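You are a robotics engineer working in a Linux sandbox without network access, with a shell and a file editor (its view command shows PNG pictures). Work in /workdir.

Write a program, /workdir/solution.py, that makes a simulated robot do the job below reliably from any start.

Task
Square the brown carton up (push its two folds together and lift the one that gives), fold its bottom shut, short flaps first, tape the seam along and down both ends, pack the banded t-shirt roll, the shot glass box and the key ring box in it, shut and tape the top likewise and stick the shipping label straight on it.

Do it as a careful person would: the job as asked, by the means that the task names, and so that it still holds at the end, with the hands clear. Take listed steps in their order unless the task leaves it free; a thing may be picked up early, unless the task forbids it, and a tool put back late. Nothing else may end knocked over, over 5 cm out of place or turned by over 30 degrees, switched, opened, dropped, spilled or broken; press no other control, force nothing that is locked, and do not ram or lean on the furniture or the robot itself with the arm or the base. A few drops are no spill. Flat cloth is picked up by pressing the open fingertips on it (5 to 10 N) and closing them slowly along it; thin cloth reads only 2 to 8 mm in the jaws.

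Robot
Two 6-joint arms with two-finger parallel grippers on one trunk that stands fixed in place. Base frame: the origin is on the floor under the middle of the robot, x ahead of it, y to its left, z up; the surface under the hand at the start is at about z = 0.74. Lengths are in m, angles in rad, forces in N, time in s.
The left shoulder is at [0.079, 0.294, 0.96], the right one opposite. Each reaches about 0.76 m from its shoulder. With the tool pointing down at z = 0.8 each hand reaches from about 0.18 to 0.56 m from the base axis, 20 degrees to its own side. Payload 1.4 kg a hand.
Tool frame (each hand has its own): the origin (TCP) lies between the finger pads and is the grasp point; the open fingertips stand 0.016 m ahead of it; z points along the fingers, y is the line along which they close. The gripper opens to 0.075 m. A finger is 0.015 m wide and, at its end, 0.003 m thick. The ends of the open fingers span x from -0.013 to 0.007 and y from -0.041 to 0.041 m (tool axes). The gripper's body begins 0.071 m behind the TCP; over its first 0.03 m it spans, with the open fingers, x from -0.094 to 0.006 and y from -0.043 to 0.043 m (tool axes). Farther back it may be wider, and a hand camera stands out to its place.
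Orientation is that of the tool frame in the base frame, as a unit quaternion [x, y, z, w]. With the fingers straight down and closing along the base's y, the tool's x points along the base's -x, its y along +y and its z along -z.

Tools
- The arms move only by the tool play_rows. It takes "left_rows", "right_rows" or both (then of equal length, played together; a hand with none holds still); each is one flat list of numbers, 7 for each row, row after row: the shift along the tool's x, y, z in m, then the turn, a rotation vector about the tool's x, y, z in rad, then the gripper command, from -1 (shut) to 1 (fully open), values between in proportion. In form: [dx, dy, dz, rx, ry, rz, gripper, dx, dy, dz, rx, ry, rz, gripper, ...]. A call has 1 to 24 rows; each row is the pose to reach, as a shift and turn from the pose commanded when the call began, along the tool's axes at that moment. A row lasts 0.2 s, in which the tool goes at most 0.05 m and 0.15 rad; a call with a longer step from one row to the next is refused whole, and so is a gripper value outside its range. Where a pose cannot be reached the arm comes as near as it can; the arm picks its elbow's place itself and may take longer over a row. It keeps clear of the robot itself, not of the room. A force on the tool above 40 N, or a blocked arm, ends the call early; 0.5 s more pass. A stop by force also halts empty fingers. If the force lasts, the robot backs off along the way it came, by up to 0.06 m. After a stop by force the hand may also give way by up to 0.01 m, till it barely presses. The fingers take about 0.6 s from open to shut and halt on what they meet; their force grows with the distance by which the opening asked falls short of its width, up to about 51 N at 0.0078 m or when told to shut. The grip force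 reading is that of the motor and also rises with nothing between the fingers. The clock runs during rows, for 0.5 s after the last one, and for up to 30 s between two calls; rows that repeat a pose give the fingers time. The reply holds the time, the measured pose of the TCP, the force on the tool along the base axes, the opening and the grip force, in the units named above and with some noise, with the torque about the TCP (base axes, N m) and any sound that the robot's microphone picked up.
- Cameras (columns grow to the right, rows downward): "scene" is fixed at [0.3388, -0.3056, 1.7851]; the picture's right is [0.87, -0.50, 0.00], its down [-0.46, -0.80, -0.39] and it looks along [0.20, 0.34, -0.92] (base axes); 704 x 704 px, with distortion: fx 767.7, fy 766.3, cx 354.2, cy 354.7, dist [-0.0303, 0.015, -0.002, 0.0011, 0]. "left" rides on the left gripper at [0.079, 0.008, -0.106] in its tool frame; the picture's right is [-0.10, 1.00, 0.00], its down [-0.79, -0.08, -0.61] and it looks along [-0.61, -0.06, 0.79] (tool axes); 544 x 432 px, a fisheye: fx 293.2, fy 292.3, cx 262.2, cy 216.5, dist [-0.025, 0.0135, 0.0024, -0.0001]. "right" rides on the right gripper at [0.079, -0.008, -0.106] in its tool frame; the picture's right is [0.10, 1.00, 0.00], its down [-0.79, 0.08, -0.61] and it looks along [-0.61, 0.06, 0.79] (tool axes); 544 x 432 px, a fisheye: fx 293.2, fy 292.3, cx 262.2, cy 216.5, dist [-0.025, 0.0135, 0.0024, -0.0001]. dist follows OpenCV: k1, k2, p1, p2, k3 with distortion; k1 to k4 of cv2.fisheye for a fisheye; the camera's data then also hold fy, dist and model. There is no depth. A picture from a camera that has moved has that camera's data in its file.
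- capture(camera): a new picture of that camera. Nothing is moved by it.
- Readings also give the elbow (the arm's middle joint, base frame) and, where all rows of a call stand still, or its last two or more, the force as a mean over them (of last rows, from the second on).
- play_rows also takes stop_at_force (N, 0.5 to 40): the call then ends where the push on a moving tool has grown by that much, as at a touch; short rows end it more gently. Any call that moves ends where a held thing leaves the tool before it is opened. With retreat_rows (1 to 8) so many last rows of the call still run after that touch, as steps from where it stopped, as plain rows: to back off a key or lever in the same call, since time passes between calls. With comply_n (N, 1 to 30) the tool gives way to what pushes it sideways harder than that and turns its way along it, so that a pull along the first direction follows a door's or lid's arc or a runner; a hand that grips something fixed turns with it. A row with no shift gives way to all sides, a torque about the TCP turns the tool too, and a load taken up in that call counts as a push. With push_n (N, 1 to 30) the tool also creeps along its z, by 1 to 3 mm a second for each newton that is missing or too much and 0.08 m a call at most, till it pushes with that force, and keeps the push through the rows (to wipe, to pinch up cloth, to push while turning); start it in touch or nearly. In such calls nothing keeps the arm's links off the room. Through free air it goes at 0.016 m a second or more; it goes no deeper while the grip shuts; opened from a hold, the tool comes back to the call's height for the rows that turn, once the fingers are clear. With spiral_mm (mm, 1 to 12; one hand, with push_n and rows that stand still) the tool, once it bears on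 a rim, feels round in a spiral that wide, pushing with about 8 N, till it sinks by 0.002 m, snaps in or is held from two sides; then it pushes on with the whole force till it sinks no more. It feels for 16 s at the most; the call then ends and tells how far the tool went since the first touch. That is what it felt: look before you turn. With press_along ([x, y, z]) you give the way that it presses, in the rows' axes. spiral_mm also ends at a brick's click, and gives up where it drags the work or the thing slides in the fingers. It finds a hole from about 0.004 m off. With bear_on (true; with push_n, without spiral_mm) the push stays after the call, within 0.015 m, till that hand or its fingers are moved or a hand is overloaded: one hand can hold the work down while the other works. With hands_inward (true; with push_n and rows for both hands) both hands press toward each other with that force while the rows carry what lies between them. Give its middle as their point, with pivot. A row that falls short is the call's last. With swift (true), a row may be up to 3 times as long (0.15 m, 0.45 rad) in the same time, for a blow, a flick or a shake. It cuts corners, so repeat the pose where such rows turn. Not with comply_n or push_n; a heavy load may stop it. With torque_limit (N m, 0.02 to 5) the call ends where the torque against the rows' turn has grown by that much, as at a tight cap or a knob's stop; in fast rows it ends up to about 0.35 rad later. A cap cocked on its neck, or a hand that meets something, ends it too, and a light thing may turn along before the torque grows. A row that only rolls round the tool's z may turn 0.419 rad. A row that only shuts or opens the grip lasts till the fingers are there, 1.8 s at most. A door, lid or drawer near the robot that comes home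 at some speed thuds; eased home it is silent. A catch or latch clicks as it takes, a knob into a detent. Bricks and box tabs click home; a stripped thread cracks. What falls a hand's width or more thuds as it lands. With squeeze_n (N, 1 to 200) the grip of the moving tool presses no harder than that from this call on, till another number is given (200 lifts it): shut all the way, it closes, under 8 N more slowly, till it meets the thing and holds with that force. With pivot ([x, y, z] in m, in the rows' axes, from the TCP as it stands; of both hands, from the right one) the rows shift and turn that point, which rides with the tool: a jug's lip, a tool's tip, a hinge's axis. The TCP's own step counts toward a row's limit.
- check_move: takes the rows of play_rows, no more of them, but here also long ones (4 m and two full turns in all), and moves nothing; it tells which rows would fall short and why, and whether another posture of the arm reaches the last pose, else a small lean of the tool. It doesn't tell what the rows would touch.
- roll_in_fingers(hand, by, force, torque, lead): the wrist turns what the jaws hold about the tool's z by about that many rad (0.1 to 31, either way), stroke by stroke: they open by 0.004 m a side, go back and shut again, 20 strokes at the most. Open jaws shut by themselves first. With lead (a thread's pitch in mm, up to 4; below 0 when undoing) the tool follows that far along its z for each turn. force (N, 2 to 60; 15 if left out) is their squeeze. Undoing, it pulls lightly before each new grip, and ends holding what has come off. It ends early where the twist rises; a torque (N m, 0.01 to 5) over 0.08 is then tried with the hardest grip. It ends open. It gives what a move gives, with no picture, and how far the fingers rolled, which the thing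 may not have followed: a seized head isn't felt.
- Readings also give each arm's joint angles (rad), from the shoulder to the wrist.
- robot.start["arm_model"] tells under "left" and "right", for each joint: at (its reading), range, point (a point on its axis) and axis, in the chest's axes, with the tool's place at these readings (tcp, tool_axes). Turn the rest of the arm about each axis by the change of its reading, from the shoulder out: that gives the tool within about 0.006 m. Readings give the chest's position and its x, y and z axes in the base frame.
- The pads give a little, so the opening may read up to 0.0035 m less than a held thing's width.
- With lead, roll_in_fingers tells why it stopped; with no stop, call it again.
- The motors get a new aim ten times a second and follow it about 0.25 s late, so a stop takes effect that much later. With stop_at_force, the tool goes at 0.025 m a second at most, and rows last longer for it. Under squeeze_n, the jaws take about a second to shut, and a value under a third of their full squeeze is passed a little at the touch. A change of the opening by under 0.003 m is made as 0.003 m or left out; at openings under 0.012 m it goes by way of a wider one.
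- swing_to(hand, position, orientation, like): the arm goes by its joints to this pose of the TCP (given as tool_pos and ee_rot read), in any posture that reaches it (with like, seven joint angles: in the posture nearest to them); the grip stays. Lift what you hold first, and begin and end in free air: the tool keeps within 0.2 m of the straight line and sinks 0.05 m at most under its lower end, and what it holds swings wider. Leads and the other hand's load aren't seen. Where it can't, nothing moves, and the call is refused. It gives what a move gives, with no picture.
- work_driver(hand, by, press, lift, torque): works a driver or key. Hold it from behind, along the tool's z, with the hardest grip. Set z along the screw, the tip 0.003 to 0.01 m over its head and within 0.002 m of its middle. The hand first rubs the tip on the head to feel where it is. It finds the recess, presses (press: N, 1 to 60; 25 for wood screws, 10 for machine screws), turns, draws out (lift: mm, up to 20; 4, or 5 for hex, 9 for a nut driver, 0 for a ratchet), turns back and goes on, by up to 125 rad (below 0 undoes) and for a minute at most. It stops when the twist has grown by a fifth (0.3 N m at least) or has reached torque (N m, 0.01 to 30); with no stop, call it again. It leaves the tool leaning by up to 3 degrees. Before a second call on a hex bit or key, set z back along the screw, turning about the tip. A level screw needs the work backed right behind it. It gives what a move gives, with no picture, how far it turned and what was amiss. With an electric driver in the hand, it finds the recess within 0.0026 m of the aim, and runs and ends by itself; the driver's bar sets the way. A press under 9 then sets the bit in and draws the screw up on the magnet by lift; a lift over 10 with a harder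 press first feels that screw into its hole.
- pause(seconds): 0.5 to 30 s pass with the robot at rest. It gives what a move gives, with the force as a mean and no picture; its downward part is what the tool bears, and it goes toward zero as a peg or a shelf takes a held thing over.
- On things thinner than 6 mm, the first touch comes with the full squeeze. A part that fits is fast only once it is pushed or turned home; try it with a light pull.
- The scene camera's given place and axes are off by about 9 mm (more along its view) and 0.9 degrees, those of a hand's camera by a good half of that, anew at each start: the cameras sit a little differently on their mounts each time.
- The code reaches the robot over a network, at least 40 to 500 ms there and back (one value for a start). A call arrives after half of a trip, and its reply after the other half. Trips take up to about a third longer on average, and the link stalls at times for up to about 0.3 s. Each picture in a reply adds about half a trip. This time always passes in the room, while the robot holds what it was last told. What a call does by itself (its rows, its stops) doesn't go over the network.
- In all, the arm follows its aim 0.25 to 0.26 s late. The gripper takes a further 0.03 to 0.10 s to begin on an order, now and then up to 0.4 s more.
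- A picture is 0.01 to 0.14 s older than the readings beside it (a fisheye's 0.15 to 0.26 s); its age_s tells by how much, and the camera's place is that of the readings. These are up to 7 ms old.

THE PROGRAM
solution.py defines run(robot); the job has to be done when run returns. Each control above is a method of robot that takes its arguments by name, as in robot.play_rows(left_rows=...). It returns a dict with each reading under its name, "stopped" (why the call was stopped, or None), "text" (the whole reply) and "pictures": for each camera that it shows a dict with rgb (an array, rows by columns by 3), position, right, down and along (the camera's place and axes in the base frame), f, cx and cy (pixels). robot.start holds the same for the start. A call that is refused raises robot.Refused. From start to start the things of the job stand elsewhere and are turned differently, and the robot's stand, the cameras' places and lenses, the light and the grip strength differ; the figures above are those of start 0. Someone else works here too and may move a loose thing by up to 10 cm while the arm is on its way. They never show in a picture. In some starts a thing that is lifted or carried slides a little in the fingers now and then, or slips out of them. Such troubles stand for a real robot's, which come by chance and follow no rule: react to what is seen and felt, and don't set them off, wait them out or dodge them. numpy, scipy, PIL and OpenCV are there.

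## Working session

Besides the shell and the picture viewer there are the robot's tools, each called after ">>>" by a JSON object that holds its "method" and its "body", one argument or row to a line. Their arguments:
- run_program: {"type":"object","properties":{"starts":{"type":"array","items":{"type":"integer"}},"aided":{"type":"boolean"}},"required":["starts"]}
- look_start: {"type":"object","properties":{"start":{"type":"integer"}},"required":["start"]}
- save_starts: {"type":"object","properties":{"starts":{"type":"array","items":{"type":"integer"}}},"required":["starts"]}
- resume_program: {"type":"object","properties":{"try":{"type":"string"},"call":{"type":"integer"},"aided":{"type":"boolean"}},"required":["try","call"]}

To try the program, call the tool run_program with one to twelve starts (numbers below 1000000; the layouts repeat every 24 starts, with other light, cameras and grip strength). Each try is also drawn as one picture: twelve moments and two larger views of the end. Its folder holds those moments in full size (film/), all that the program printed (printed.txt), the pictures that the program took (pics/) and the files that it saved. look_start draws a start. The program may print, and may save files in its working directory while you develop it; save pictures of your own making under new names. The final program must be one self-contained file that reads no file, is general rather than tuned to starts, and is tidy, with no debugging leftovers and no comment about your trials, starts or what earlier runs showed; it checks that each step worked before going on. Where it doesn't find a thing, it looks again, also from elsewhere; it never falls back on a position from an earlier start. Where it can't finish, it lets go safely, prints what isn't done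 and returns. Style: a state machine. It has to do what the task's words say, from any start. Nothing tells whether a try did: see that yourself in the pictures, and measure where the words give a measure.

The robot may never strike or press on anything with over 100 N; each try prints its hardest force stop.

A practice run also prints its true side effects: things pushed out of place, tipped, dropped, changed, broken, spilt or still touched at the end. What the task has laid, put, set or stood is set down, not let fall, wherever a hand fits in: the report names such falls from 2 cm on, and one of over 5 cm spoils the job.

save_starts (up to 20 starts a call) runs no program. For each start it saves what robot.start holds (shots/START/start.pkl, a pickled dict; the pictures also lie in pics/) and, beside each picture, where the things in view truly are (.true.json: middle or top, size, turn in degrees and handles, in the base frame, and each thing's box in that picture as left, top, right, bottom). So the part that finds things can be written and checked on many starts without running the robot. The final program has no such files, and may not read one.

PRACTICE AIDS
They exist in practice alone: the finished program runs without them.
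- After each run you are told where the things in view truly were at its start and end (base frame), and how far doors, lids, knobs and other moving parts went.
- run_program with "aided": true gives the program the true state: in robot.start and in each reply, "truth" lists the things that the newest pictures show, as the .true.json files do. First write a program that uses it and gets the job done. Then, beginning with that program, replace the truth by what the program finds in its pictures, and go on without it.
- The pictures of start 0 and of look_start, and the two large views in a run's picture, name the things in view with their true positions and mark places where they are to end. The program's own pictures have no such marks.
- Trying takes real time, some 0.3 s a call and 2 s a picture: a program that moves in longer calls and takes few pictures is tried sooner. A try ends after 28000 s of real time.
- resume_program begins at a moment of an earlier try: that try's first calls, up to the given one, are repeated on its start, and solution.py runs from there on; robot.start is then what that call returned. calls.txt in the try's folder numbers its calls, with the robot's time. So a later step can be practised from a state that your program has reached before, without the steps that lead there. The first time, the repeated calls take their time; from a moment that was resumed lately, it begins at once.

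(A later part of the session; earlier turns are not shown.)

```bash
cd /workdir && cat dev/dbg.py dev/gun.py dev/flaps.py dev/steps.py dev/mk.sh dev/dry dev/show dev/last
```

```text
import json, time
np.set_printoptions(precision=4, suppress=True, linewidth=200)
_log = open("log.txt", "a")
def log(*a):
    print(*a, file=_log, flush=True)
def truth(r):
    return {t["name"].replace("brown carton ", ""): t for t in r.get("truth", [])}
def st(g, tag=""):
    for h in HANDS:
        A = g.at(h); C = g.cmd[h]
        log(tag, h[0], "at", A[:3, 3], "err", np.round((A[:3, 3] - C[:3, 3]) * 1000, 1), "ang", np.round(np.degrees(Rot.from_matrix(A[:3, :3] @ C[:3, :3].T).as_rotvec()), 1), "F", g.force(h), "gap", g.opening(h), "stop", (g.last["stopped"] or "")[:90])
def look_pose(hand, eye, target, upv=(0, 0, 1)):
    """tool pose so that the hand camera is at eye and looks at target"""
    s = SIDE[hand]
    al = unit([-0.6088, -0.0606 * s, 0.791]); ri = unit(np.array([-0.1 * s, 0.995, 0.0])); ri = unit(ri - (ri @ al) * al)
    C = pose([0.079, 0.008 * s, -0.106], np.column_stack([ri, np.cross(al, ri), al]))
    z = unit(np.array(target, float) - eye)
    W = pose(eye, axes_zy(z, np.array(upv, float)))
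    return W @ inv(C)
def view(g, hand, target, dist, d, xhint=(0, 0, -1), off=20):
    """put the hand camera at dist from target, looking along d, target in the free upper part of the picture"""
    d = unit(d)
    R = axes_zx(d, xhint)
    R = R @ rot([0, 1, 0], np.radians(off))
    eye = np.array(target) - dist * d
    return pose(eye - R @ [0.079, 0.008 * SIDE[hand], -0.106], R)
def tr(g, tag="", cam="scene"):
    g.picture(cam)
    T = truth(g.seen)
    s = " ".join("%s=%.0f" % (n.replace(" flap", "").replace("bottom", "B").replace("top", "T").replace(" ", ""), t["now"]) for n, t in sorted(T.items()) if "now" in t)
    c = T.get("brown carton"); i = T.get("inside")
    log(tag, "t=%.0f" % g.last["time"], s, "| front", c and (c["centre"], c["yaw"], c["tilt"]), "| in", i and (i["top"], i["yaw"]))
    return T
def tip(p, R):
    return pose(np.array(p) - R @ [0, 0, 0.016], R)
def settle(g, n=2, **tg):
    for _ in range(n):
        g.go(**{h: moved(g.cmd[h], np.clip(T[:3, 3] - g.at(h)[:3, 3], -0.01, 0.01) * 0.8) for h, T in tg.items()})
def wall_angle(T):
    for n in ("left wall", "right wall"):
        if n in T: return T[n]["now"]
    if "back wall" in T: return 180 - T["back wall"]["now"]
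    return -1
def s1(g, tag=""):
    if DRY: return
    log(tag, " | ".join("%s %s e%s F%s" % (h[0], np.round(g.at(h)[:3, 3], 3), np.round((g.at(h)[:3, 3] - g.cmd[h][:3, 3]) * 1000).astype(int), np.round(g.force(h)).astype(int)) for h in HANDS), (g.last["stopped"] or "")[:80])
_rows = Rig.rows
def _rows_dbg(self, paths, grips=None, pushes=None, **o):
    for h, p in paths.items():
        r = [reach(h, T) for T in p]
        if min(r) < 0.02: log("!!REACH", h, round(min(r), 2), solve(h, p[int(np.argmin(r))])[0], p[int(np.argmin(r))][:3, 3])
    if DRY:
        n = len(next(iter(paths.values()))); c = 9
        for k in range(n):
            P = {h: paths[h][k] if h in paths else self.cmd[h] for h in HANDS}
            c = min(c, clearances("left", solve("left", P["left"])[0], self.tool("left"), [], arm_balls("right", solve("right", P["right"])[0], self.tool("right")))[-1])
        if c < 0.005: log("!!ARMS", round(c, 3))
    out = _rows(self, paths, grips, pushes, **o)
    for l in self.last["text"].split("\n"):
        if l and not l.startswith(("time", "left_", "right_", "chest", "left joints", "right joints")): log("   >>", l[:260])
    return out
Rig.rows = _rows_dbg
import pickle, base64, os
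RESUME = None
class Counted:
    def __init__(self, robot, n=0):
        self._r = robot; self.n = n; self.start = robot.start; self.Refused = robot.Refused
    def __getattr__(self, k):
        f = getattr(self._r, k)
        def call(**kw):
            self.n += 1
            return f(**kw)
        return call
def ck(g, name, obj=None):
    last = {k: v for k, v in g.last.items() if k not in ("pictures", "truth")}
    pickle.dump(dict(n=g.robot.n, load=g.load, sent=g.sent, push=g.push, weight=g.weight, point=g.point, cmd=g.cmd, grip=g.grip, last=last, obj=obj), open("ck_%s.pkl" % name, "wb"))
def dev_rig(robot):
    g = Rig.__new__(Rig)
    if RESUME:
        d = pickle.loads(base64.b64decode(RESUME))
        g.robot = Counted(robot, d["n"]); g.cmd, g.grip, g.last, g.obj = d["cmd"], d["grip"], d["last"], d["obj"]
        g.load = d.get("load", {h: np.zeros((0, 4)) for h in HANDS}); g.sent = d.get("sent", dict(g.cmd)); g.push = d.get("push", {h: np.zeros(3) for h in HANDS})
        g.weight = d.get("weight", {h: (0.0, FINGERTIP) for h in HANDS}); g.point = d.get("point", {h: FINGERTIP for h in HANDS})
    else:
        g.__init__(Counted(robot)); g.obj = None
    return g
def variant():
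    for k in range(100):
        try:
            os.close(os.open("/workdir/tmp/var_%d" % k, os.O_CREAT | os.O_EXCL)); return k
        except FileExistsError: pass
        except Exception as e:
            log("no variant", e); return 0
KPTS = {"left wall": (0.1067, 0, 0), "right wall": (-0.1067, 0, 0), "back wall": (0, 0.0767, 0), "brown carton": (0, -0.0767, 0)}
for _n, _p in list(KPTS.items()):
    for _e, _s in (("top", 1), ("bottom", -1)):
        KPTS["%s %s flap" % (_n.split()[0].replace("brown", "front"), _e)] = (_p[0], _p[1], _s * (0.047 if _p[0] else 0.051))
def ktruth(T):
    a, b = zip(*[(KPTS[n], t["pivot"] if "flap" in n else t["centre"]) for n, t in T.items() if n in KPTS])
    a, b = np.array(a), np.array(b)
    R = Rot.align_vectors(b - b.mean(0), a - a.mean(0))[0].as_matrix()
    return pose(b.mean(0) - R @ a.mean(0), R)
DRY = False
def kp(g, tag="", cam="scene", want=None):
    if DRY:
        if want is not None: g.dryK = want
        return getattr(g, "dryK", g.obj[0] if isinstance(g.obj, tuple) else g.obj)
    g.picture(cam); T = truth(g.seen)
    s = " ".join("%s=%.0f" % (n.replace(" flap", "").replace("bottom", "B").replace("top", "T").replace(" ", ""), t["now"]) for n, t in sorted(T.items()) if "now" in t and abs(t["now"]) > 1.5)
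    try: K = ktruth(T)
    except Exception as e: log(tag, "no K", s); return None
    log(tag, "#%d t=%.0f" % (g.robot.n, g.last["time"]), s, "| c", np.round(K[:3, 3], 3), "x", np.round(K[:3, 0], 2), "z", np.round(K[:3, 2], 2))
    return K
def pick(h, f, grid):
    """best parameters for a family of pose lists"""
    r, p = max(((min(reach(h, T) for T in f(*p)), p) for p in grid), key=lambda t: t[0]); log("   pick", h, round(r, 2), p); return p
def both(seq): return {h: [s[h] for s in seq] for h in HANDS}
def rad(a): return np.radians(a)
def heading(a): return np.array([np.cos(rad(a)), np.sin(rad(a)), 0.0])
def seam(K, near=60):
    """level frame at the carton's centre, x along the seam"""
    a = np.degrees(np.arctan2(K[1, 0], K[0, 0])); a = (a - near + 90) % 180 - 90 + near
    return pose(K[:3, 3], rot(UP, rad(a)))

class Abort(Exception): pass
def must(why):
    if why: log("ABORT", why[:150]); raise Abort(why)
import itertools
def arms_apart(L, R, wl=0.0, wr=0.0):
    return clearances("left", solve("left", L)[0], hand_balls(wl), [], arm_balls("right", solve("right", R)[0], hand_balls(wr)))[-1]
def carton_box(F, top=0.125): return box(F, [-0.112, -0.082, -0.13], [0.112, 0.082, top])
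def up(T, z): return moved(T, [0, 0, z])
def choose(h, f, grid, boxes=(), w=0.075, load=np.zeros((0, 4)), first=0, other=None):
    tool = np.vstack([hand_balls(w), load])
    def score(p):
        P = f(*p); r = min(reach(h, T) for T in P)
        c = clearances(h, np.array([solve(h, T)[0] for T in P[first:]]), tool, list(boxes), other)[:, 4:].min() if boxes and r > -0.2 else 1
        return min(r, 15 * c), r, c
    sc, p = max(((score(p), p) for p in grid), key=lambda t: t[0]); log("   choose", h, np.round(sc, 3), np.round(p, 3)); return p
def long_flaps(F): return [box(F, [-0.105, 0.075 * k, 0], [0.105, 0.079 * k, 0.125]) for k in (1, -1)]
def rest(h): return pose([0.3, 0.3 * SIDE[h], 1.0], axes_zx([0.3, 0, -1], [-1, 0, 0]))
def need(g, name, lo):
    if not DRY and truth(g.seen).get(name, {"now": 999})["now"] < lo: must("flap " + name)
_rows2 = Rig.rows
def _rows_trace(self, paths, grips=None, pushes=None, **o):
    out = _rows2(self, paths, grips, pushes, **o)
    if not DRY and not out:
        with open("trace.jsonl", "a") as f:
            for h in paths:
                f.write(json.dumps(dict(h=h, n=self.robot.n, cmd=self.sent[h].tolist(), at=self.at(h).tolist(), q=list(self.last[h + "_joint angles"]), F=list(self.last[h + "_force"]), M=list(self.last[h + "_ft_torque"]))) + "\n")
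    return out
Rig.rows = _rows_trace
ROLLER = np.array([0.234, -0.033, 0.0])
GUN_BALLS = np.array([[-0.045, 0, 0, 0.02], [-0.015, 0, 0, 0.02], [0.015, 0, 0, 0.02], [0.05, 0, 0, 0.02], [0.127, 0.027, 0, 0.058],
                      [0.1, -0.01, -0.018, 0.014], [0.19, -0.015, 0, 0.026], [0.234, -0.033, 0.014, 0.0135], [0.234, -0.033, -0.014, 0.0135]])
def gunpose(S, s, z, a, y=0):
    """gun with its roller at (s, y, z) in the seam frame S, handle raised by a degrees toward +x"""
    a = np.radians(a); t = np.array([1.0, 0, 0]); xg = -t * np.cos(a) - UP * np.sin(a); yg = -t * np.sin(a) + UP * np.cos(a)
    R = np.column_stack([xg, yg, np.cross(xg, yg)]); return S @ pose(np.array([s, y, z]) - R @ ROLLER, R)
def HGf(b, flip, x=0.04):
    b = np.radians(b); return pose([x, 0, -0.004], axes_zx([np.sin(b), 0, -np.cos(b)], [flip, 0, 0]))
def gunload(HG): return np.column_stack([apply(inv(HG), GUN_BALLS[:, :3]), GUN_BALLS[:, 3]])
def holdpose(S, s, off, p, z=0.0, y=0.0):
    o, p = np.radians(off), np.radians(p)
    R = axes_zx([np.cos(o) * np.cos(p), np.sin(o) * np.cos(p), -np.sin(p)], [-np.cos(o), -np.sin(o), 0])
    return S @ pose(np.array([s, y, z]) - R @ [0.007, 0, 0.016], R)
def gb(G): return [box(G, [-0.06, -0.012, -0.03], [0.06, 0.012, 0.02]), box(G, [0.07, -0.045, -0.03], [0.25, 0.08, 0.03])]
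ROLL = [box(pose([0.27, 0.389, 0.76]), [-0.075, -0.03, -0.02], [0.075, 0.03, 0.02])]
G2 = pose([0.42, 0.25, 0.769], rot(UP, rad(70))); HB = HGf(0, 1, 0.04)
def carry_gun(g, HG): g.carry("left", gunload(HG), 3.8, apply(inv(HG), [0.115, 0.01, 0]), apply(inv(HG), ROLLER))
def on_edge(S, t, end=-1, over=0.0):
    """roller centre (s, z) and the push direction when it has come t degrees round the edge from the wall to the top"""
    n = np.array([end * np.cos(rad(t)), 0, np.sin(rad(t))]); p = np.array([end * 0.1085, 0, 0]) + n * 0.0125
    return p[0], p[2], -S[:3, :3] @ n
def roller(g, S, HG=None):
    G = inv(S) @ g.at("left") @ inv(HB if HG is None else HG); return np.round(apply(G, ROLLER) * 1000), round(np.degrees(np.arctan2(-G[2, 0], -G[0, 0])))
def gun_truth(g, S):
    t = truth(g.seen).get("red tape gun") if not DRY else None
    if not t: return ""
    h, c = apply(inv(S), t["handles"][0]), apply(inv(S), t["centre"]); d = c - h
    a = np.arctan2(d[2], d[0]) + np.arctan2(0.0175, 0.0935); lat = d[1] / 0.0935
    xg = np.array([np.cos(a), lat, np.sin(a)]); yg = np.array([np.sin(a), 0, -np.cos(a)])
    return "true roller %s a %.0f handle %s" % (np.round((h + 0.234 * xg - 0.033 * yg) * 1000), np.degrees(np.arctan2(-xg[2], -xg[0])), np.round(h * 1000))
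def hand_camera(hand):
    s = SIDE[hand]; al = unit([-0.6088, -0.0606 * s, 0.791]); ri = unit([-0.1 * s, 0.995, 0.0]); ri = unit(ri - (ri @ al) * al)
    return pose([0.079, 0.008 * s, -0.106], np.column_stack([ri, np.cross(al, ri), al]))
def viewpoint(g, hand, target, facing, boxes, dist=0.22):
    dice = np.random.default_rng(1); q = dice.uniform(np.maximum(LOW + 0.1, [-1.5, -1.2, 0.6, -2, 0, -2]), np.minimum(HIGH - 0.1, [1.5, 1.5, 2.8, 2, 3, 2]), (4000, 6)); best = None
    for spread in (0.3, 0.15, 0.07, 0.03, 0):
        T, joints = forward(hand, q); C = T @ hand_camera(hand); d = target - C[:, :3, 3]; n = np.linalg.norm(d, axis=1)
        local = np.einsum("nij,ni->nj", C[:, :3, :3], d / n[:, None])
        ahead = ((joints[3][:, :2] - [0.06, 0.3 * SIDE[hand]]) * np.stack([np.cos(q[:, 0]), -SIDE[hand] * np.sin(q[:, 0])], -1)).sum(-1)
        clear = np.minimum(clearances(hand, q, g.tool(hand), boxes, g.other_arm(hand)).min(-1), ahead - 0.08)
        cost = 2 * (1 - local @ unit([0, -0.35, 1])) + (1 + d @ unit(facing) / n) + 20 * (n - dist) ** 2 + 30 * np.maximum(0.035 - clear, 0)
        top = q[np.argsort(cost)[:20]]
        q = np.clip(np.vstack([top, np.repeat(top, 40, 0) + spread * dice.normal(size=(800, 6))]), np.maximum(LOW + 0.1, [-9, -9, 0.6, -9, -9, -9]), HIGH - 0.1)
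    return forward(hand, top[0])[0]
def hinge(F, k):
    """k: 0 +x end, 1 +y side, 2 -x end, 3 -y side. y inward, z up"""
    o = heading(90 * k); return F @ pose(o * (0.0767 if k % 2 else 0.1067) + [0, 0, 0.051 if k % 2 else 0.047], axes_zy(UP, -o))
def plate(H, k, a): 
    n = 0.105 if k % 2 else 0.074
    return box(H @ pose([0, 0, 0], rot([1, 0, 0], -rad(a))), [-n, -0.002, 0], [n, 0.002, 0.074])
def shape(F, A, skip=None):
    return [carton_box(F, 0.05)] + [plate(hinge(F, k), k, A[k]) for k in range(4) if k != skip]
def pinch(H, a, s, lean, flip, back=0.0):
    R = axes_zy([np.sin(rad(lean)), 0, -np.cos(rad(lean))], [0, flip, 0])
    return H @ pose([0, 0, 0], rot([1, 0, 0], -rad(a))) @ pose([s, 0, 0.062], R) @ pose([0, 0, -back])
def crease(g, h, F, k, A, top, S=None):
    H = hinge(F, k); H2 = H if S is None else hinge(S, k); n = 0.08 if k % 2 else 0.03
    p = choose(h, lambda *p: [pinch(H, 0, *p, 0.045), pinch(H, 0, *p), pinch(H2, 0, *p), pinch(H2, top - 5, *p)],
               itertools.product(np.linspace(-n, n, 5), range(-50, 51, 10), (1, -1)), shape(F if S is None else S, A, k), 0.004, first=2)
    must(g.travel(h, pinch(H, 0, *p, 0.045), shape(F, A), 0.05, 0.015)); must(g.go(**{h: pinch(H, 0, *p)}, step=0.02)); g.go(jaws={h: 0}, hold=4); log(g.opening(h))
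    if S is not None: must(g.go(**{h: [up(pinch(hinge(blend(F, S, t), k), 0, *p), 0.004) for t in (0.25, 0.5, 0.75, 1)]}, turn=0.08, step=0.02))
    must(g.go(**{h: [pinch(H2, a, *p) for a in np.linspace(0, top, 9)[1:]]}, hold=2)); s1(g, "bent"); kp(g, "   ", want=S)
    g.go(**{h: [pinch(H2, a, *p) for a in np.linspace(top, 0.5 * top, 4)[1:]]}); g.go(jaws={h: 0.04}, hold=2); g.go(**{h: pinch(H2, 0.5 * top, *p, 0.05)})
    A[k] = 0.5 * top; return seam(kp(g, "creased %d" % k), np.degrees(np.arctan2(*(F if S is None else S)[1::-1, 0])))
def square(g, F, S):
    def P(F, yaw, z=0): return {h: F @ pose([SIDE[h] * 0.1067, 0, 0.109 + z], rot(UP, rad(yaw)) @ axes_zx([0, 0, -1], [0, 1, 0])) for h in HANDS}
    for h in HANDS: must(g.travel(h, P(F, 0, 0.03)[h], [carton_box(F)], 0.05, 0.015))
    g.go(**P(F, 0), step=0.02); g.go(jaws={h: 0 for h in HANDS}, hold=4); kp(g, "both")
    g.go(**P(S, -8, 0.003), step=0.02, hold=3); s1(g); kp(g, "over", want=S); g.go(**P(S, 0), jaws={h: 0.04 for h in HANDS}, hold=3); g.go(**P(S, 0, 0.03))
    return seam(kp(g, "square"), 90)
def tuck(g, F, A):
    def P(u, z, w, tilt=10):
        o = {}
        for h in HANDS:
            e = SIDE[h]; R = rot([1, 0, 0], -rad(4 * (e > 0))) @ axes_zx([-e * np.sin(rad(tilt)), 0, -np.cos(rad(tilt))], [0, 1, 0])
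            o[h] = F @ pose(np.array([e * (0.105 - u), 0.04, 0.047 + z]) - R @ [0, w / 2 * np.sign(-e * R[0, 1]), 0.016], R)
        return o
    for h in HANDS: must(g.travel(h, P(0.005, 0.07, 0.07, 20)[h], shape(F, A), 0.07, 0.012))
    for ks in (((0.025, 0.06, 0.07, 20), (0.045, 0.052, 0.07, 15), (0.06, 0.03, 0.07)), ((0.06, 0.0, 0.07), (0.056, -0.03, 0.07))):
        must(g.go(**both([P(*k) for k in ks]), step=0.008)); s1(g, "sweep"); kp(g, "   ")
    g.go(**P(0.024, -0.032, 0.03), jaws={h: 0.03 for h in HANDS}, step=0.006)
    g.go(**P(0.008, -0.032, 0.012), step=0.006); g.go(jaws={h: 0.008 for h in HANDS}, hold=5); s1(g, "pinch"); log([g.opening(h) for h in HANDS]); kp(g)
    g.go(**P(0.035, -0.02, 0.05), jaws={h: 0.05 for h in HANDS}, step=0.008); g.go(**P(0.03, 0.04, 0.05), step=0.02)
    A[0] = A[2] = 88; return seam(kp(g, "tucked"), 90)
def long_push(g, F, A):
    def push(h, a, r=0.058):
        s = SIDE[h]; a = rad(a)
        R = axes_zx([0.3 if s > 0 else 0.5, -s * 0.9, -1], [0, s, 0] if s > 0 else heading(235))
        return F @ tip([0, s * (0.0767 - r * np.sin(a) + 0.01 * np.cos(a)), 0.051 + r * np.cos(a) + 0.004 * np.sin(a)], R)
    Q = lambda a: {h: push(h, a) for h in HANDS}
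    for h in HANDS: must(g.travel(h, moved(Q(5)[h], F[:3, 1] * SIDE[h] * 0.01), shape(F, A), 0.0, 0.015))
    for a0, a1 in ((10, 60), (65, 90), (95, 110)):
        must(g.go(**both([Q(a) for a in range(a0, a1 + 1, 5)]))); s1(g, a1); K = kp(g)
    g.go(**both([Q(a) for a in range(100, 19, -10)])); A[1] = A[3] = 50; return seam(kp(g, "off"), 25)
def shut_long(g, F, A, s0=0.04, off=50, p=55, w=0.07):
    def spot(h, a, s, r=0.06):
        e = SIDE[h]; a = rad(a)
        return np.array([s, e * (0.0767 - r * np.sin(a) + 0.004 * np.cos(a)), 0.051 + r * np.cos(a) + 0.002 * np.sin(a)])
    RL = axes_zx([0.4, -0.9, -1], [0, 1, 0]); across = heading(off + 90)
    def L(a): return F @ tip(spot("left", a, -0.055), RL)
    def R(a):
        pr = spot("right", a, s0 + 0.027, 0.056) + across * w / 2
        return holdpose(F, pr[0], off, p, pr[2], pr[1])
    def f(h, a, n): return F[:3, :3] @ [0, -SIDE[h] * np.cos(rad(a)) * 0.6, -1] * n
    must(g.travel("left", moved(L(A[1] - 15), F[:3, 1] * 0.01), shape(F, A), 0.0, 0.015))
    must(g.travel("right", up(R(A[3] - 10), 0.04), shape(F, A), w, 0.015))
    seq = ((40, 0), (50, 1), (60, 2), (70, 3.5), (80, 5), (90, 7)); seq2 = ((20, 0), (30, 1), (40, 2), (50, 3), (60, 3.5), (70, 4), (80, 5), (90, 7))
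    must(g.go(left=[L(k[0]) for k in seq], push=dict(left=[f("left", *k) for k in seq]), step=0.008)); s1(g, "left"); F = seam(kp(g), 25)
    must(g.go(right=[R(k[0]) for k in seq2], push=dict(right=[f("right", *k) for k in seq2]), step=0.008)); s1(g, "right"); kp(g)
    g.picture("right")
    g.go(push=dict(left=[0, 0, 0], right=[0, 0, -14])); g.go(left=up(L(85), 0.05)); s1(g, "left off")
    return seam(kp(g, "held"), 25)
def sweep(g, F, A, top=105):
    def P(a, r=0.058):
        o = {}; tilt = 22 - 0.07 * a; a = rad(a)
        for h in HANDS:
            e = SIDE[h]; R = rot([1, 0, 0], -rad(10 if e > 0 else 5)) @ axes_zx([-e * np.sin(rad(tilt)), 0, -np.cos(rad(tilt))], [0, 1, 0])
            o[h] = F @ tip([e * (0.1067 - r * np.sin(a) + 0.005 * np.cos(a)), 0.025, 0.047 + r * np.cos(a) + 0.002 * np.sin(a)], R)
        return o
    for h in HANDS: must(g.travel(h, P(5)[h], shape(F, A), 0.0, 0.012))
    for a0, a1 in ((10, 60), (65, top)):
        must(g.go(**both([P(a) for a in range(a0, a1 + 1, 5)]), hold=1)); s1(g, "sweep"); kp(g, "   ")
    g.go(**both([P(a) for a in range(top - 10, 34, -10)])); A[0] = A[2] = 57
    return seam(kp(g, "swept"), 90)
def skid(F, z, y=-0.028, e=47):
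    R = axes_zx([-np.cos(rad(e)), 0, -np.sin(rad(e))], UP); return F @ pose(np.array([-0.058, y, 0.047 + z]) - R @ [-0.013, 0, 0.016], R)

def latch(g, F, A):
    must(g.travel("right", rest("right"), shape(F, A), None, 0.012))
    g.carry("left", point=np.array([-0.05, 0, -0.025]))
    must(g.travel("left", skid(F, 0.06), shape(F, A), 0.0, 0.012))
    must(g.go(left=[skid(F, 0.04), skid(F, 0.02), skid(F, -0.008)], push=dict(left=[[0, 0, 0], [0, 0, -3], [0, 0, -5]]), step=0.008)); s1(g, "skid"); F = seam(kp(g), 65)
    A[0] = A[2] = 95; H = hinge(F, 1); top = 50; p = (0.085, -68, -1)
    must(g.travel("right", up(pinch(H, 0, *p, 0.01), 0.035), shape(F, A), 0.05, 0.012)); must(g.go(right=pinch(H, 0, *p), step=0.02)); g.go(jaws={"right": 0}, hold=4); log(g.opening("right"))
    must(g.go(right=[pinch(H, a, *p) for a in np.linspace(0, top, 9)[1:]], hold=2)); s1(g, "bent"); kp(g); A[1] = top
    must(g.go(left=skid(F, 0.09) @ pose([0, 0, -0.04]), push=dict(left=[0, 0, 0]), step=0.02)); g.carry("left")
    def L(a, r=0.058):
        a = rad(a); return F @ tip([0.04, 0.0767 - r * np.sin(a) + 0.004 * np.cos(a), 0.051 + r * np.cos(a) + 0.002 * np.sin(a)], axes_zx([-0.5, -0.6, -1], [0, 1, 0]))
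    def f(a, n): return F[:3, :3] @ [0, -np.cos(rad(a)) * 0.6, -1] * n
    must(g.travel("left", L(25), shape(F, A), 0.0, 0.012)); must(g.go(left=L(50), push=dict(left=f(50, 2)), step=0.01))
    g.go(jaws={"right": 0.03}, hold=2); kp(g, "handed"); must(g.go(right=pinch(H, top, *p, 0.04), step=0.02))
    must(g.go(left=[L(a) for a in (60, 70, 80, 90)], push=dict(left=[f(*k) for k in ((60, 3), (70, 4), (80, 5.5), (90, 7))]), step=0.008, hold=2)); s1(g, "pressed"); kp(g)
    must(g.go(left=[L(a) for a in (80, 60, 40, 25)], push=dict(left=[0, 0, 0]))); A[1] = 45
    must(g.travel("left", rest("left"), shape(F, A), None, 0.012)); return seam(kp(g, "latched"), 65)
def stroke(g, F, dy):
    S = up(F, 0.053); X = S[:3, 0]
    P = lambda s, z, a: gunpose(S, s, z, a, dy) @ HB
    def now(): return apply(inv(S) @ g.at("left") @ inv(HB), ROLLER)
    def rep(t): log(t, "roller", roller(g, S), g.force("left"))
    def look(t=""): kp(g, t); log("     ", gun_truth(g, S))
    floor = 0.74 - S[2, 3] + 0.0125
    must(g.go(left=P(-0.14, floor + 0.015, 98), step=0.02)); must(g.go(left=P(-0.14, floor - 0.012, 98), push=dict(left=-UP * 4), step=0.006, hold=2)); rep("table"); dz = now()[2] - floor; look()
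    must(g.go(left=[P(-0.145, dz - 0.06, 94), P(-0.13, dz - 0.06, 94)], push=dict(left=[0, 0, 0]), step=0.015))
    must(g.go(left=P(-0.108, dz - 0.06, 94), push=dict(left=X * 4), step=0.005, hold=2)); rep("touch"); sw = now()[0]; look()
    must(g.go(left=P(sw, dz - 0.015, 94), push=dict(left=X * 5 + UP * 1.5), step=0.006)); rep("wall"); sw = now()[0]
    e = [(sw + 0.0125 * (1 - np.cos(t)), dz + 0.0125 * np.sin(t), np.cos(t) * X - np.sin(t) * UP) for t in rad([0, 22, 45, 68, 90])]
    must(g.go(left=[P(s, z, 94) for s, z, n in e] + [P(sw + 0.03, dz + 0.0125, 96)], push=dict(left=[n * 4 + np.cross(n, S[:3, 1]) * 1.5 for s, z, n in e] + [-UP * 5.5]), step=0.005)); rep("edge")
    zt = now()[2]; must(g.go(left=P(sw + 0.055, zt, 98), step=0.008)); rep("top"); look()
    must(g.go(push=dict(right=[0, 0, 0]))); must(g.go(right=up(g.cmd["right"], 0.03), step=0.02)); must(g.travel("right", holdpose(S, -0.07, 55, 45, 0.03, -0.10), [carton_box(F, 0.055)], 0.07, 0.012)); log("aside")
    must(g.go(left=[P(0.0, zt, 90), P(0.06, zt + 0.006, 50)], step=0.01, turn=0.06)); rep("50"); look()
    H = holdpose(S, -0.055, 45, 55, 0.0, -0.01)
    must(g.travel("right", up(H, 0.025), [carton_box(F, 0.055)], 0.07, 0.012)); must(g.go(right=H, push=dict(right=-14 * UP), step=0.01)); s1(g, "hold")
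    must(g.go(left=P(sw + 0.205, zt + 0.008, 42), step=0.01, turn=0.06)); rep("45"); zt = now()[2]
    for s in sw + np.arange(0.21, 0.28, 0.005):
        must(g.go(left=P(s, zt, 42)))
        if now()[2] < zt - 0.005: break
    se = now()[0]; rep("dropped %.3f" % (s - sw)); look()
    must(g.go(left=P(se, zt - 0.025, 42), push=dict(left=-X * 5), step=0.005)); rep("round"); se = now()[0]
    must(g.go(left=P(se, zt - 0.012, 42), step=0.005)); rep("back up")
    must(g.go(left=[P(se, zt - 0.03, 42), P(se, zt - 0.075, 42)], push=dict(left=-X * 5 - UP * 1.5), step=0.006)); rep("down"); look(); z = now()[2]
    must(g.go(left=[P(se + 0.01, z, 45), P(se + 0.05, z + 0.01, 55), P(se + 0.05, 0.06, 60)], push=dict(left=[0, 0, 0]), step=0.012)); rep("off"); look()
    must(g.go(push=dict(right=[0, 0, 0]))); must(g.go(right=up(g.cmd["right"], 0.04), step=0.02))
    must(g.travel("left", up(G2 @ HB, 0.05), [carton_box(F, 0.055)], None, 0.02)); must(g.travel("right", rest("right"), [carton_box(F, 0.055)], 0.075)); look(); g.picture("right")
    must(g.go(left=up(G2 @ HB, 0.002), step=0.015)); g.carry("left"); g.go(left=G2 @ HB); g.go(jaws={"left": 0.075}, hold=3); g.go(left=up(G2 @ HB, 0.07)); F = seam(kp(g), 25); log(truth(g.seen).get("red tape gun")); ck(g, "taped", F)
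    must(g.travel("left", viewpoint(g, "left", apply(F, [0.11, 0, 0.03]), X + 0.5 * UP, [carton_box(F, 0.055)] + gb(G2)), [carton_box(F, 0.055)] + gb(G2))); g.picture("left")
#!/bin/bash
rm -f /workdir/tmp/var_*; cd /workdir/dev; cat kin.py plan.py cam.py rig.py dbg.py "$@" > ../solution.py
if [ -n "$RES" ]; then python3 - <<P
import glob,pickle,base64
r,n="$RES".split(":"); f=glob.glob('/workdir/runs/%03d_*/ck_%s.pkl'%(int(r),n))[0]
b=open(f,'rb').read(); open('/workdir/solution.py','a').write('\nRESUME = %r\n'%base64.b64encode(b).decode())
import re,pickletools
ops=[a for o,a,p in pickletools.genops(b)]; i=ops.index('n'); print('resume try',f.split('/')[-2],'call',[a for a in ops[i:] if isinstance(a,int)][0])
P
fi
python3 -m py_compile ../solution.py
#!/usr/bin/env python3
import os,sys,traceback
os.makedirs('/workdir/tmp/dry',exist_ok=True); os.chdir('/workdir/tmp/dry')
exec(open('/workdir/solution.py').read()); DRY=True
log=print
class R:
    Refused=Exception; start={}
    def __init__(s): s.g=None
    def reply(s):
        d={'stopped':None,'text':'','time':0,'truth':[],'pictures':{'scene':None,'left':None,'right':None}}
        for h in HANDS:
            T=s.g.sent[h]; d.update({h+'_tool_pos':list(T[:3,3]),h+'_ee_rot':list(Rot.from_matrix(T[:3,:3]).as_quat()),h+'_force':[0,0,0],h+'_finger_gap':(s.g.grip[h]+1)*.0375})
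        return d
    def __getattr__(s,k): return lambda **kw: s.reply()
Rig.at=lambda s,h: s.cmd[h]
r=R(); _d=dev_rig
def dev_rig(robot):
    r.g=_d(robot); return r.g
try: run(r)
except Abort: traceback.print_exc(limit=2)
os.system('rm -f /workdir/tmp/var_*')
#!/bin/bash
R=$(/workdir/dev/last $1); echo $R; cut -c1-300 $R/log.txt | sed 's/[a-z]*[BT]=-\?0 //g'; tail -5 $R/printed.txt; tail -1 $R/calls.txt
#!/bin/bash
ls -d /workdir/runs/*/ | sort -V | tail -n ${1:-1} | head -1
```

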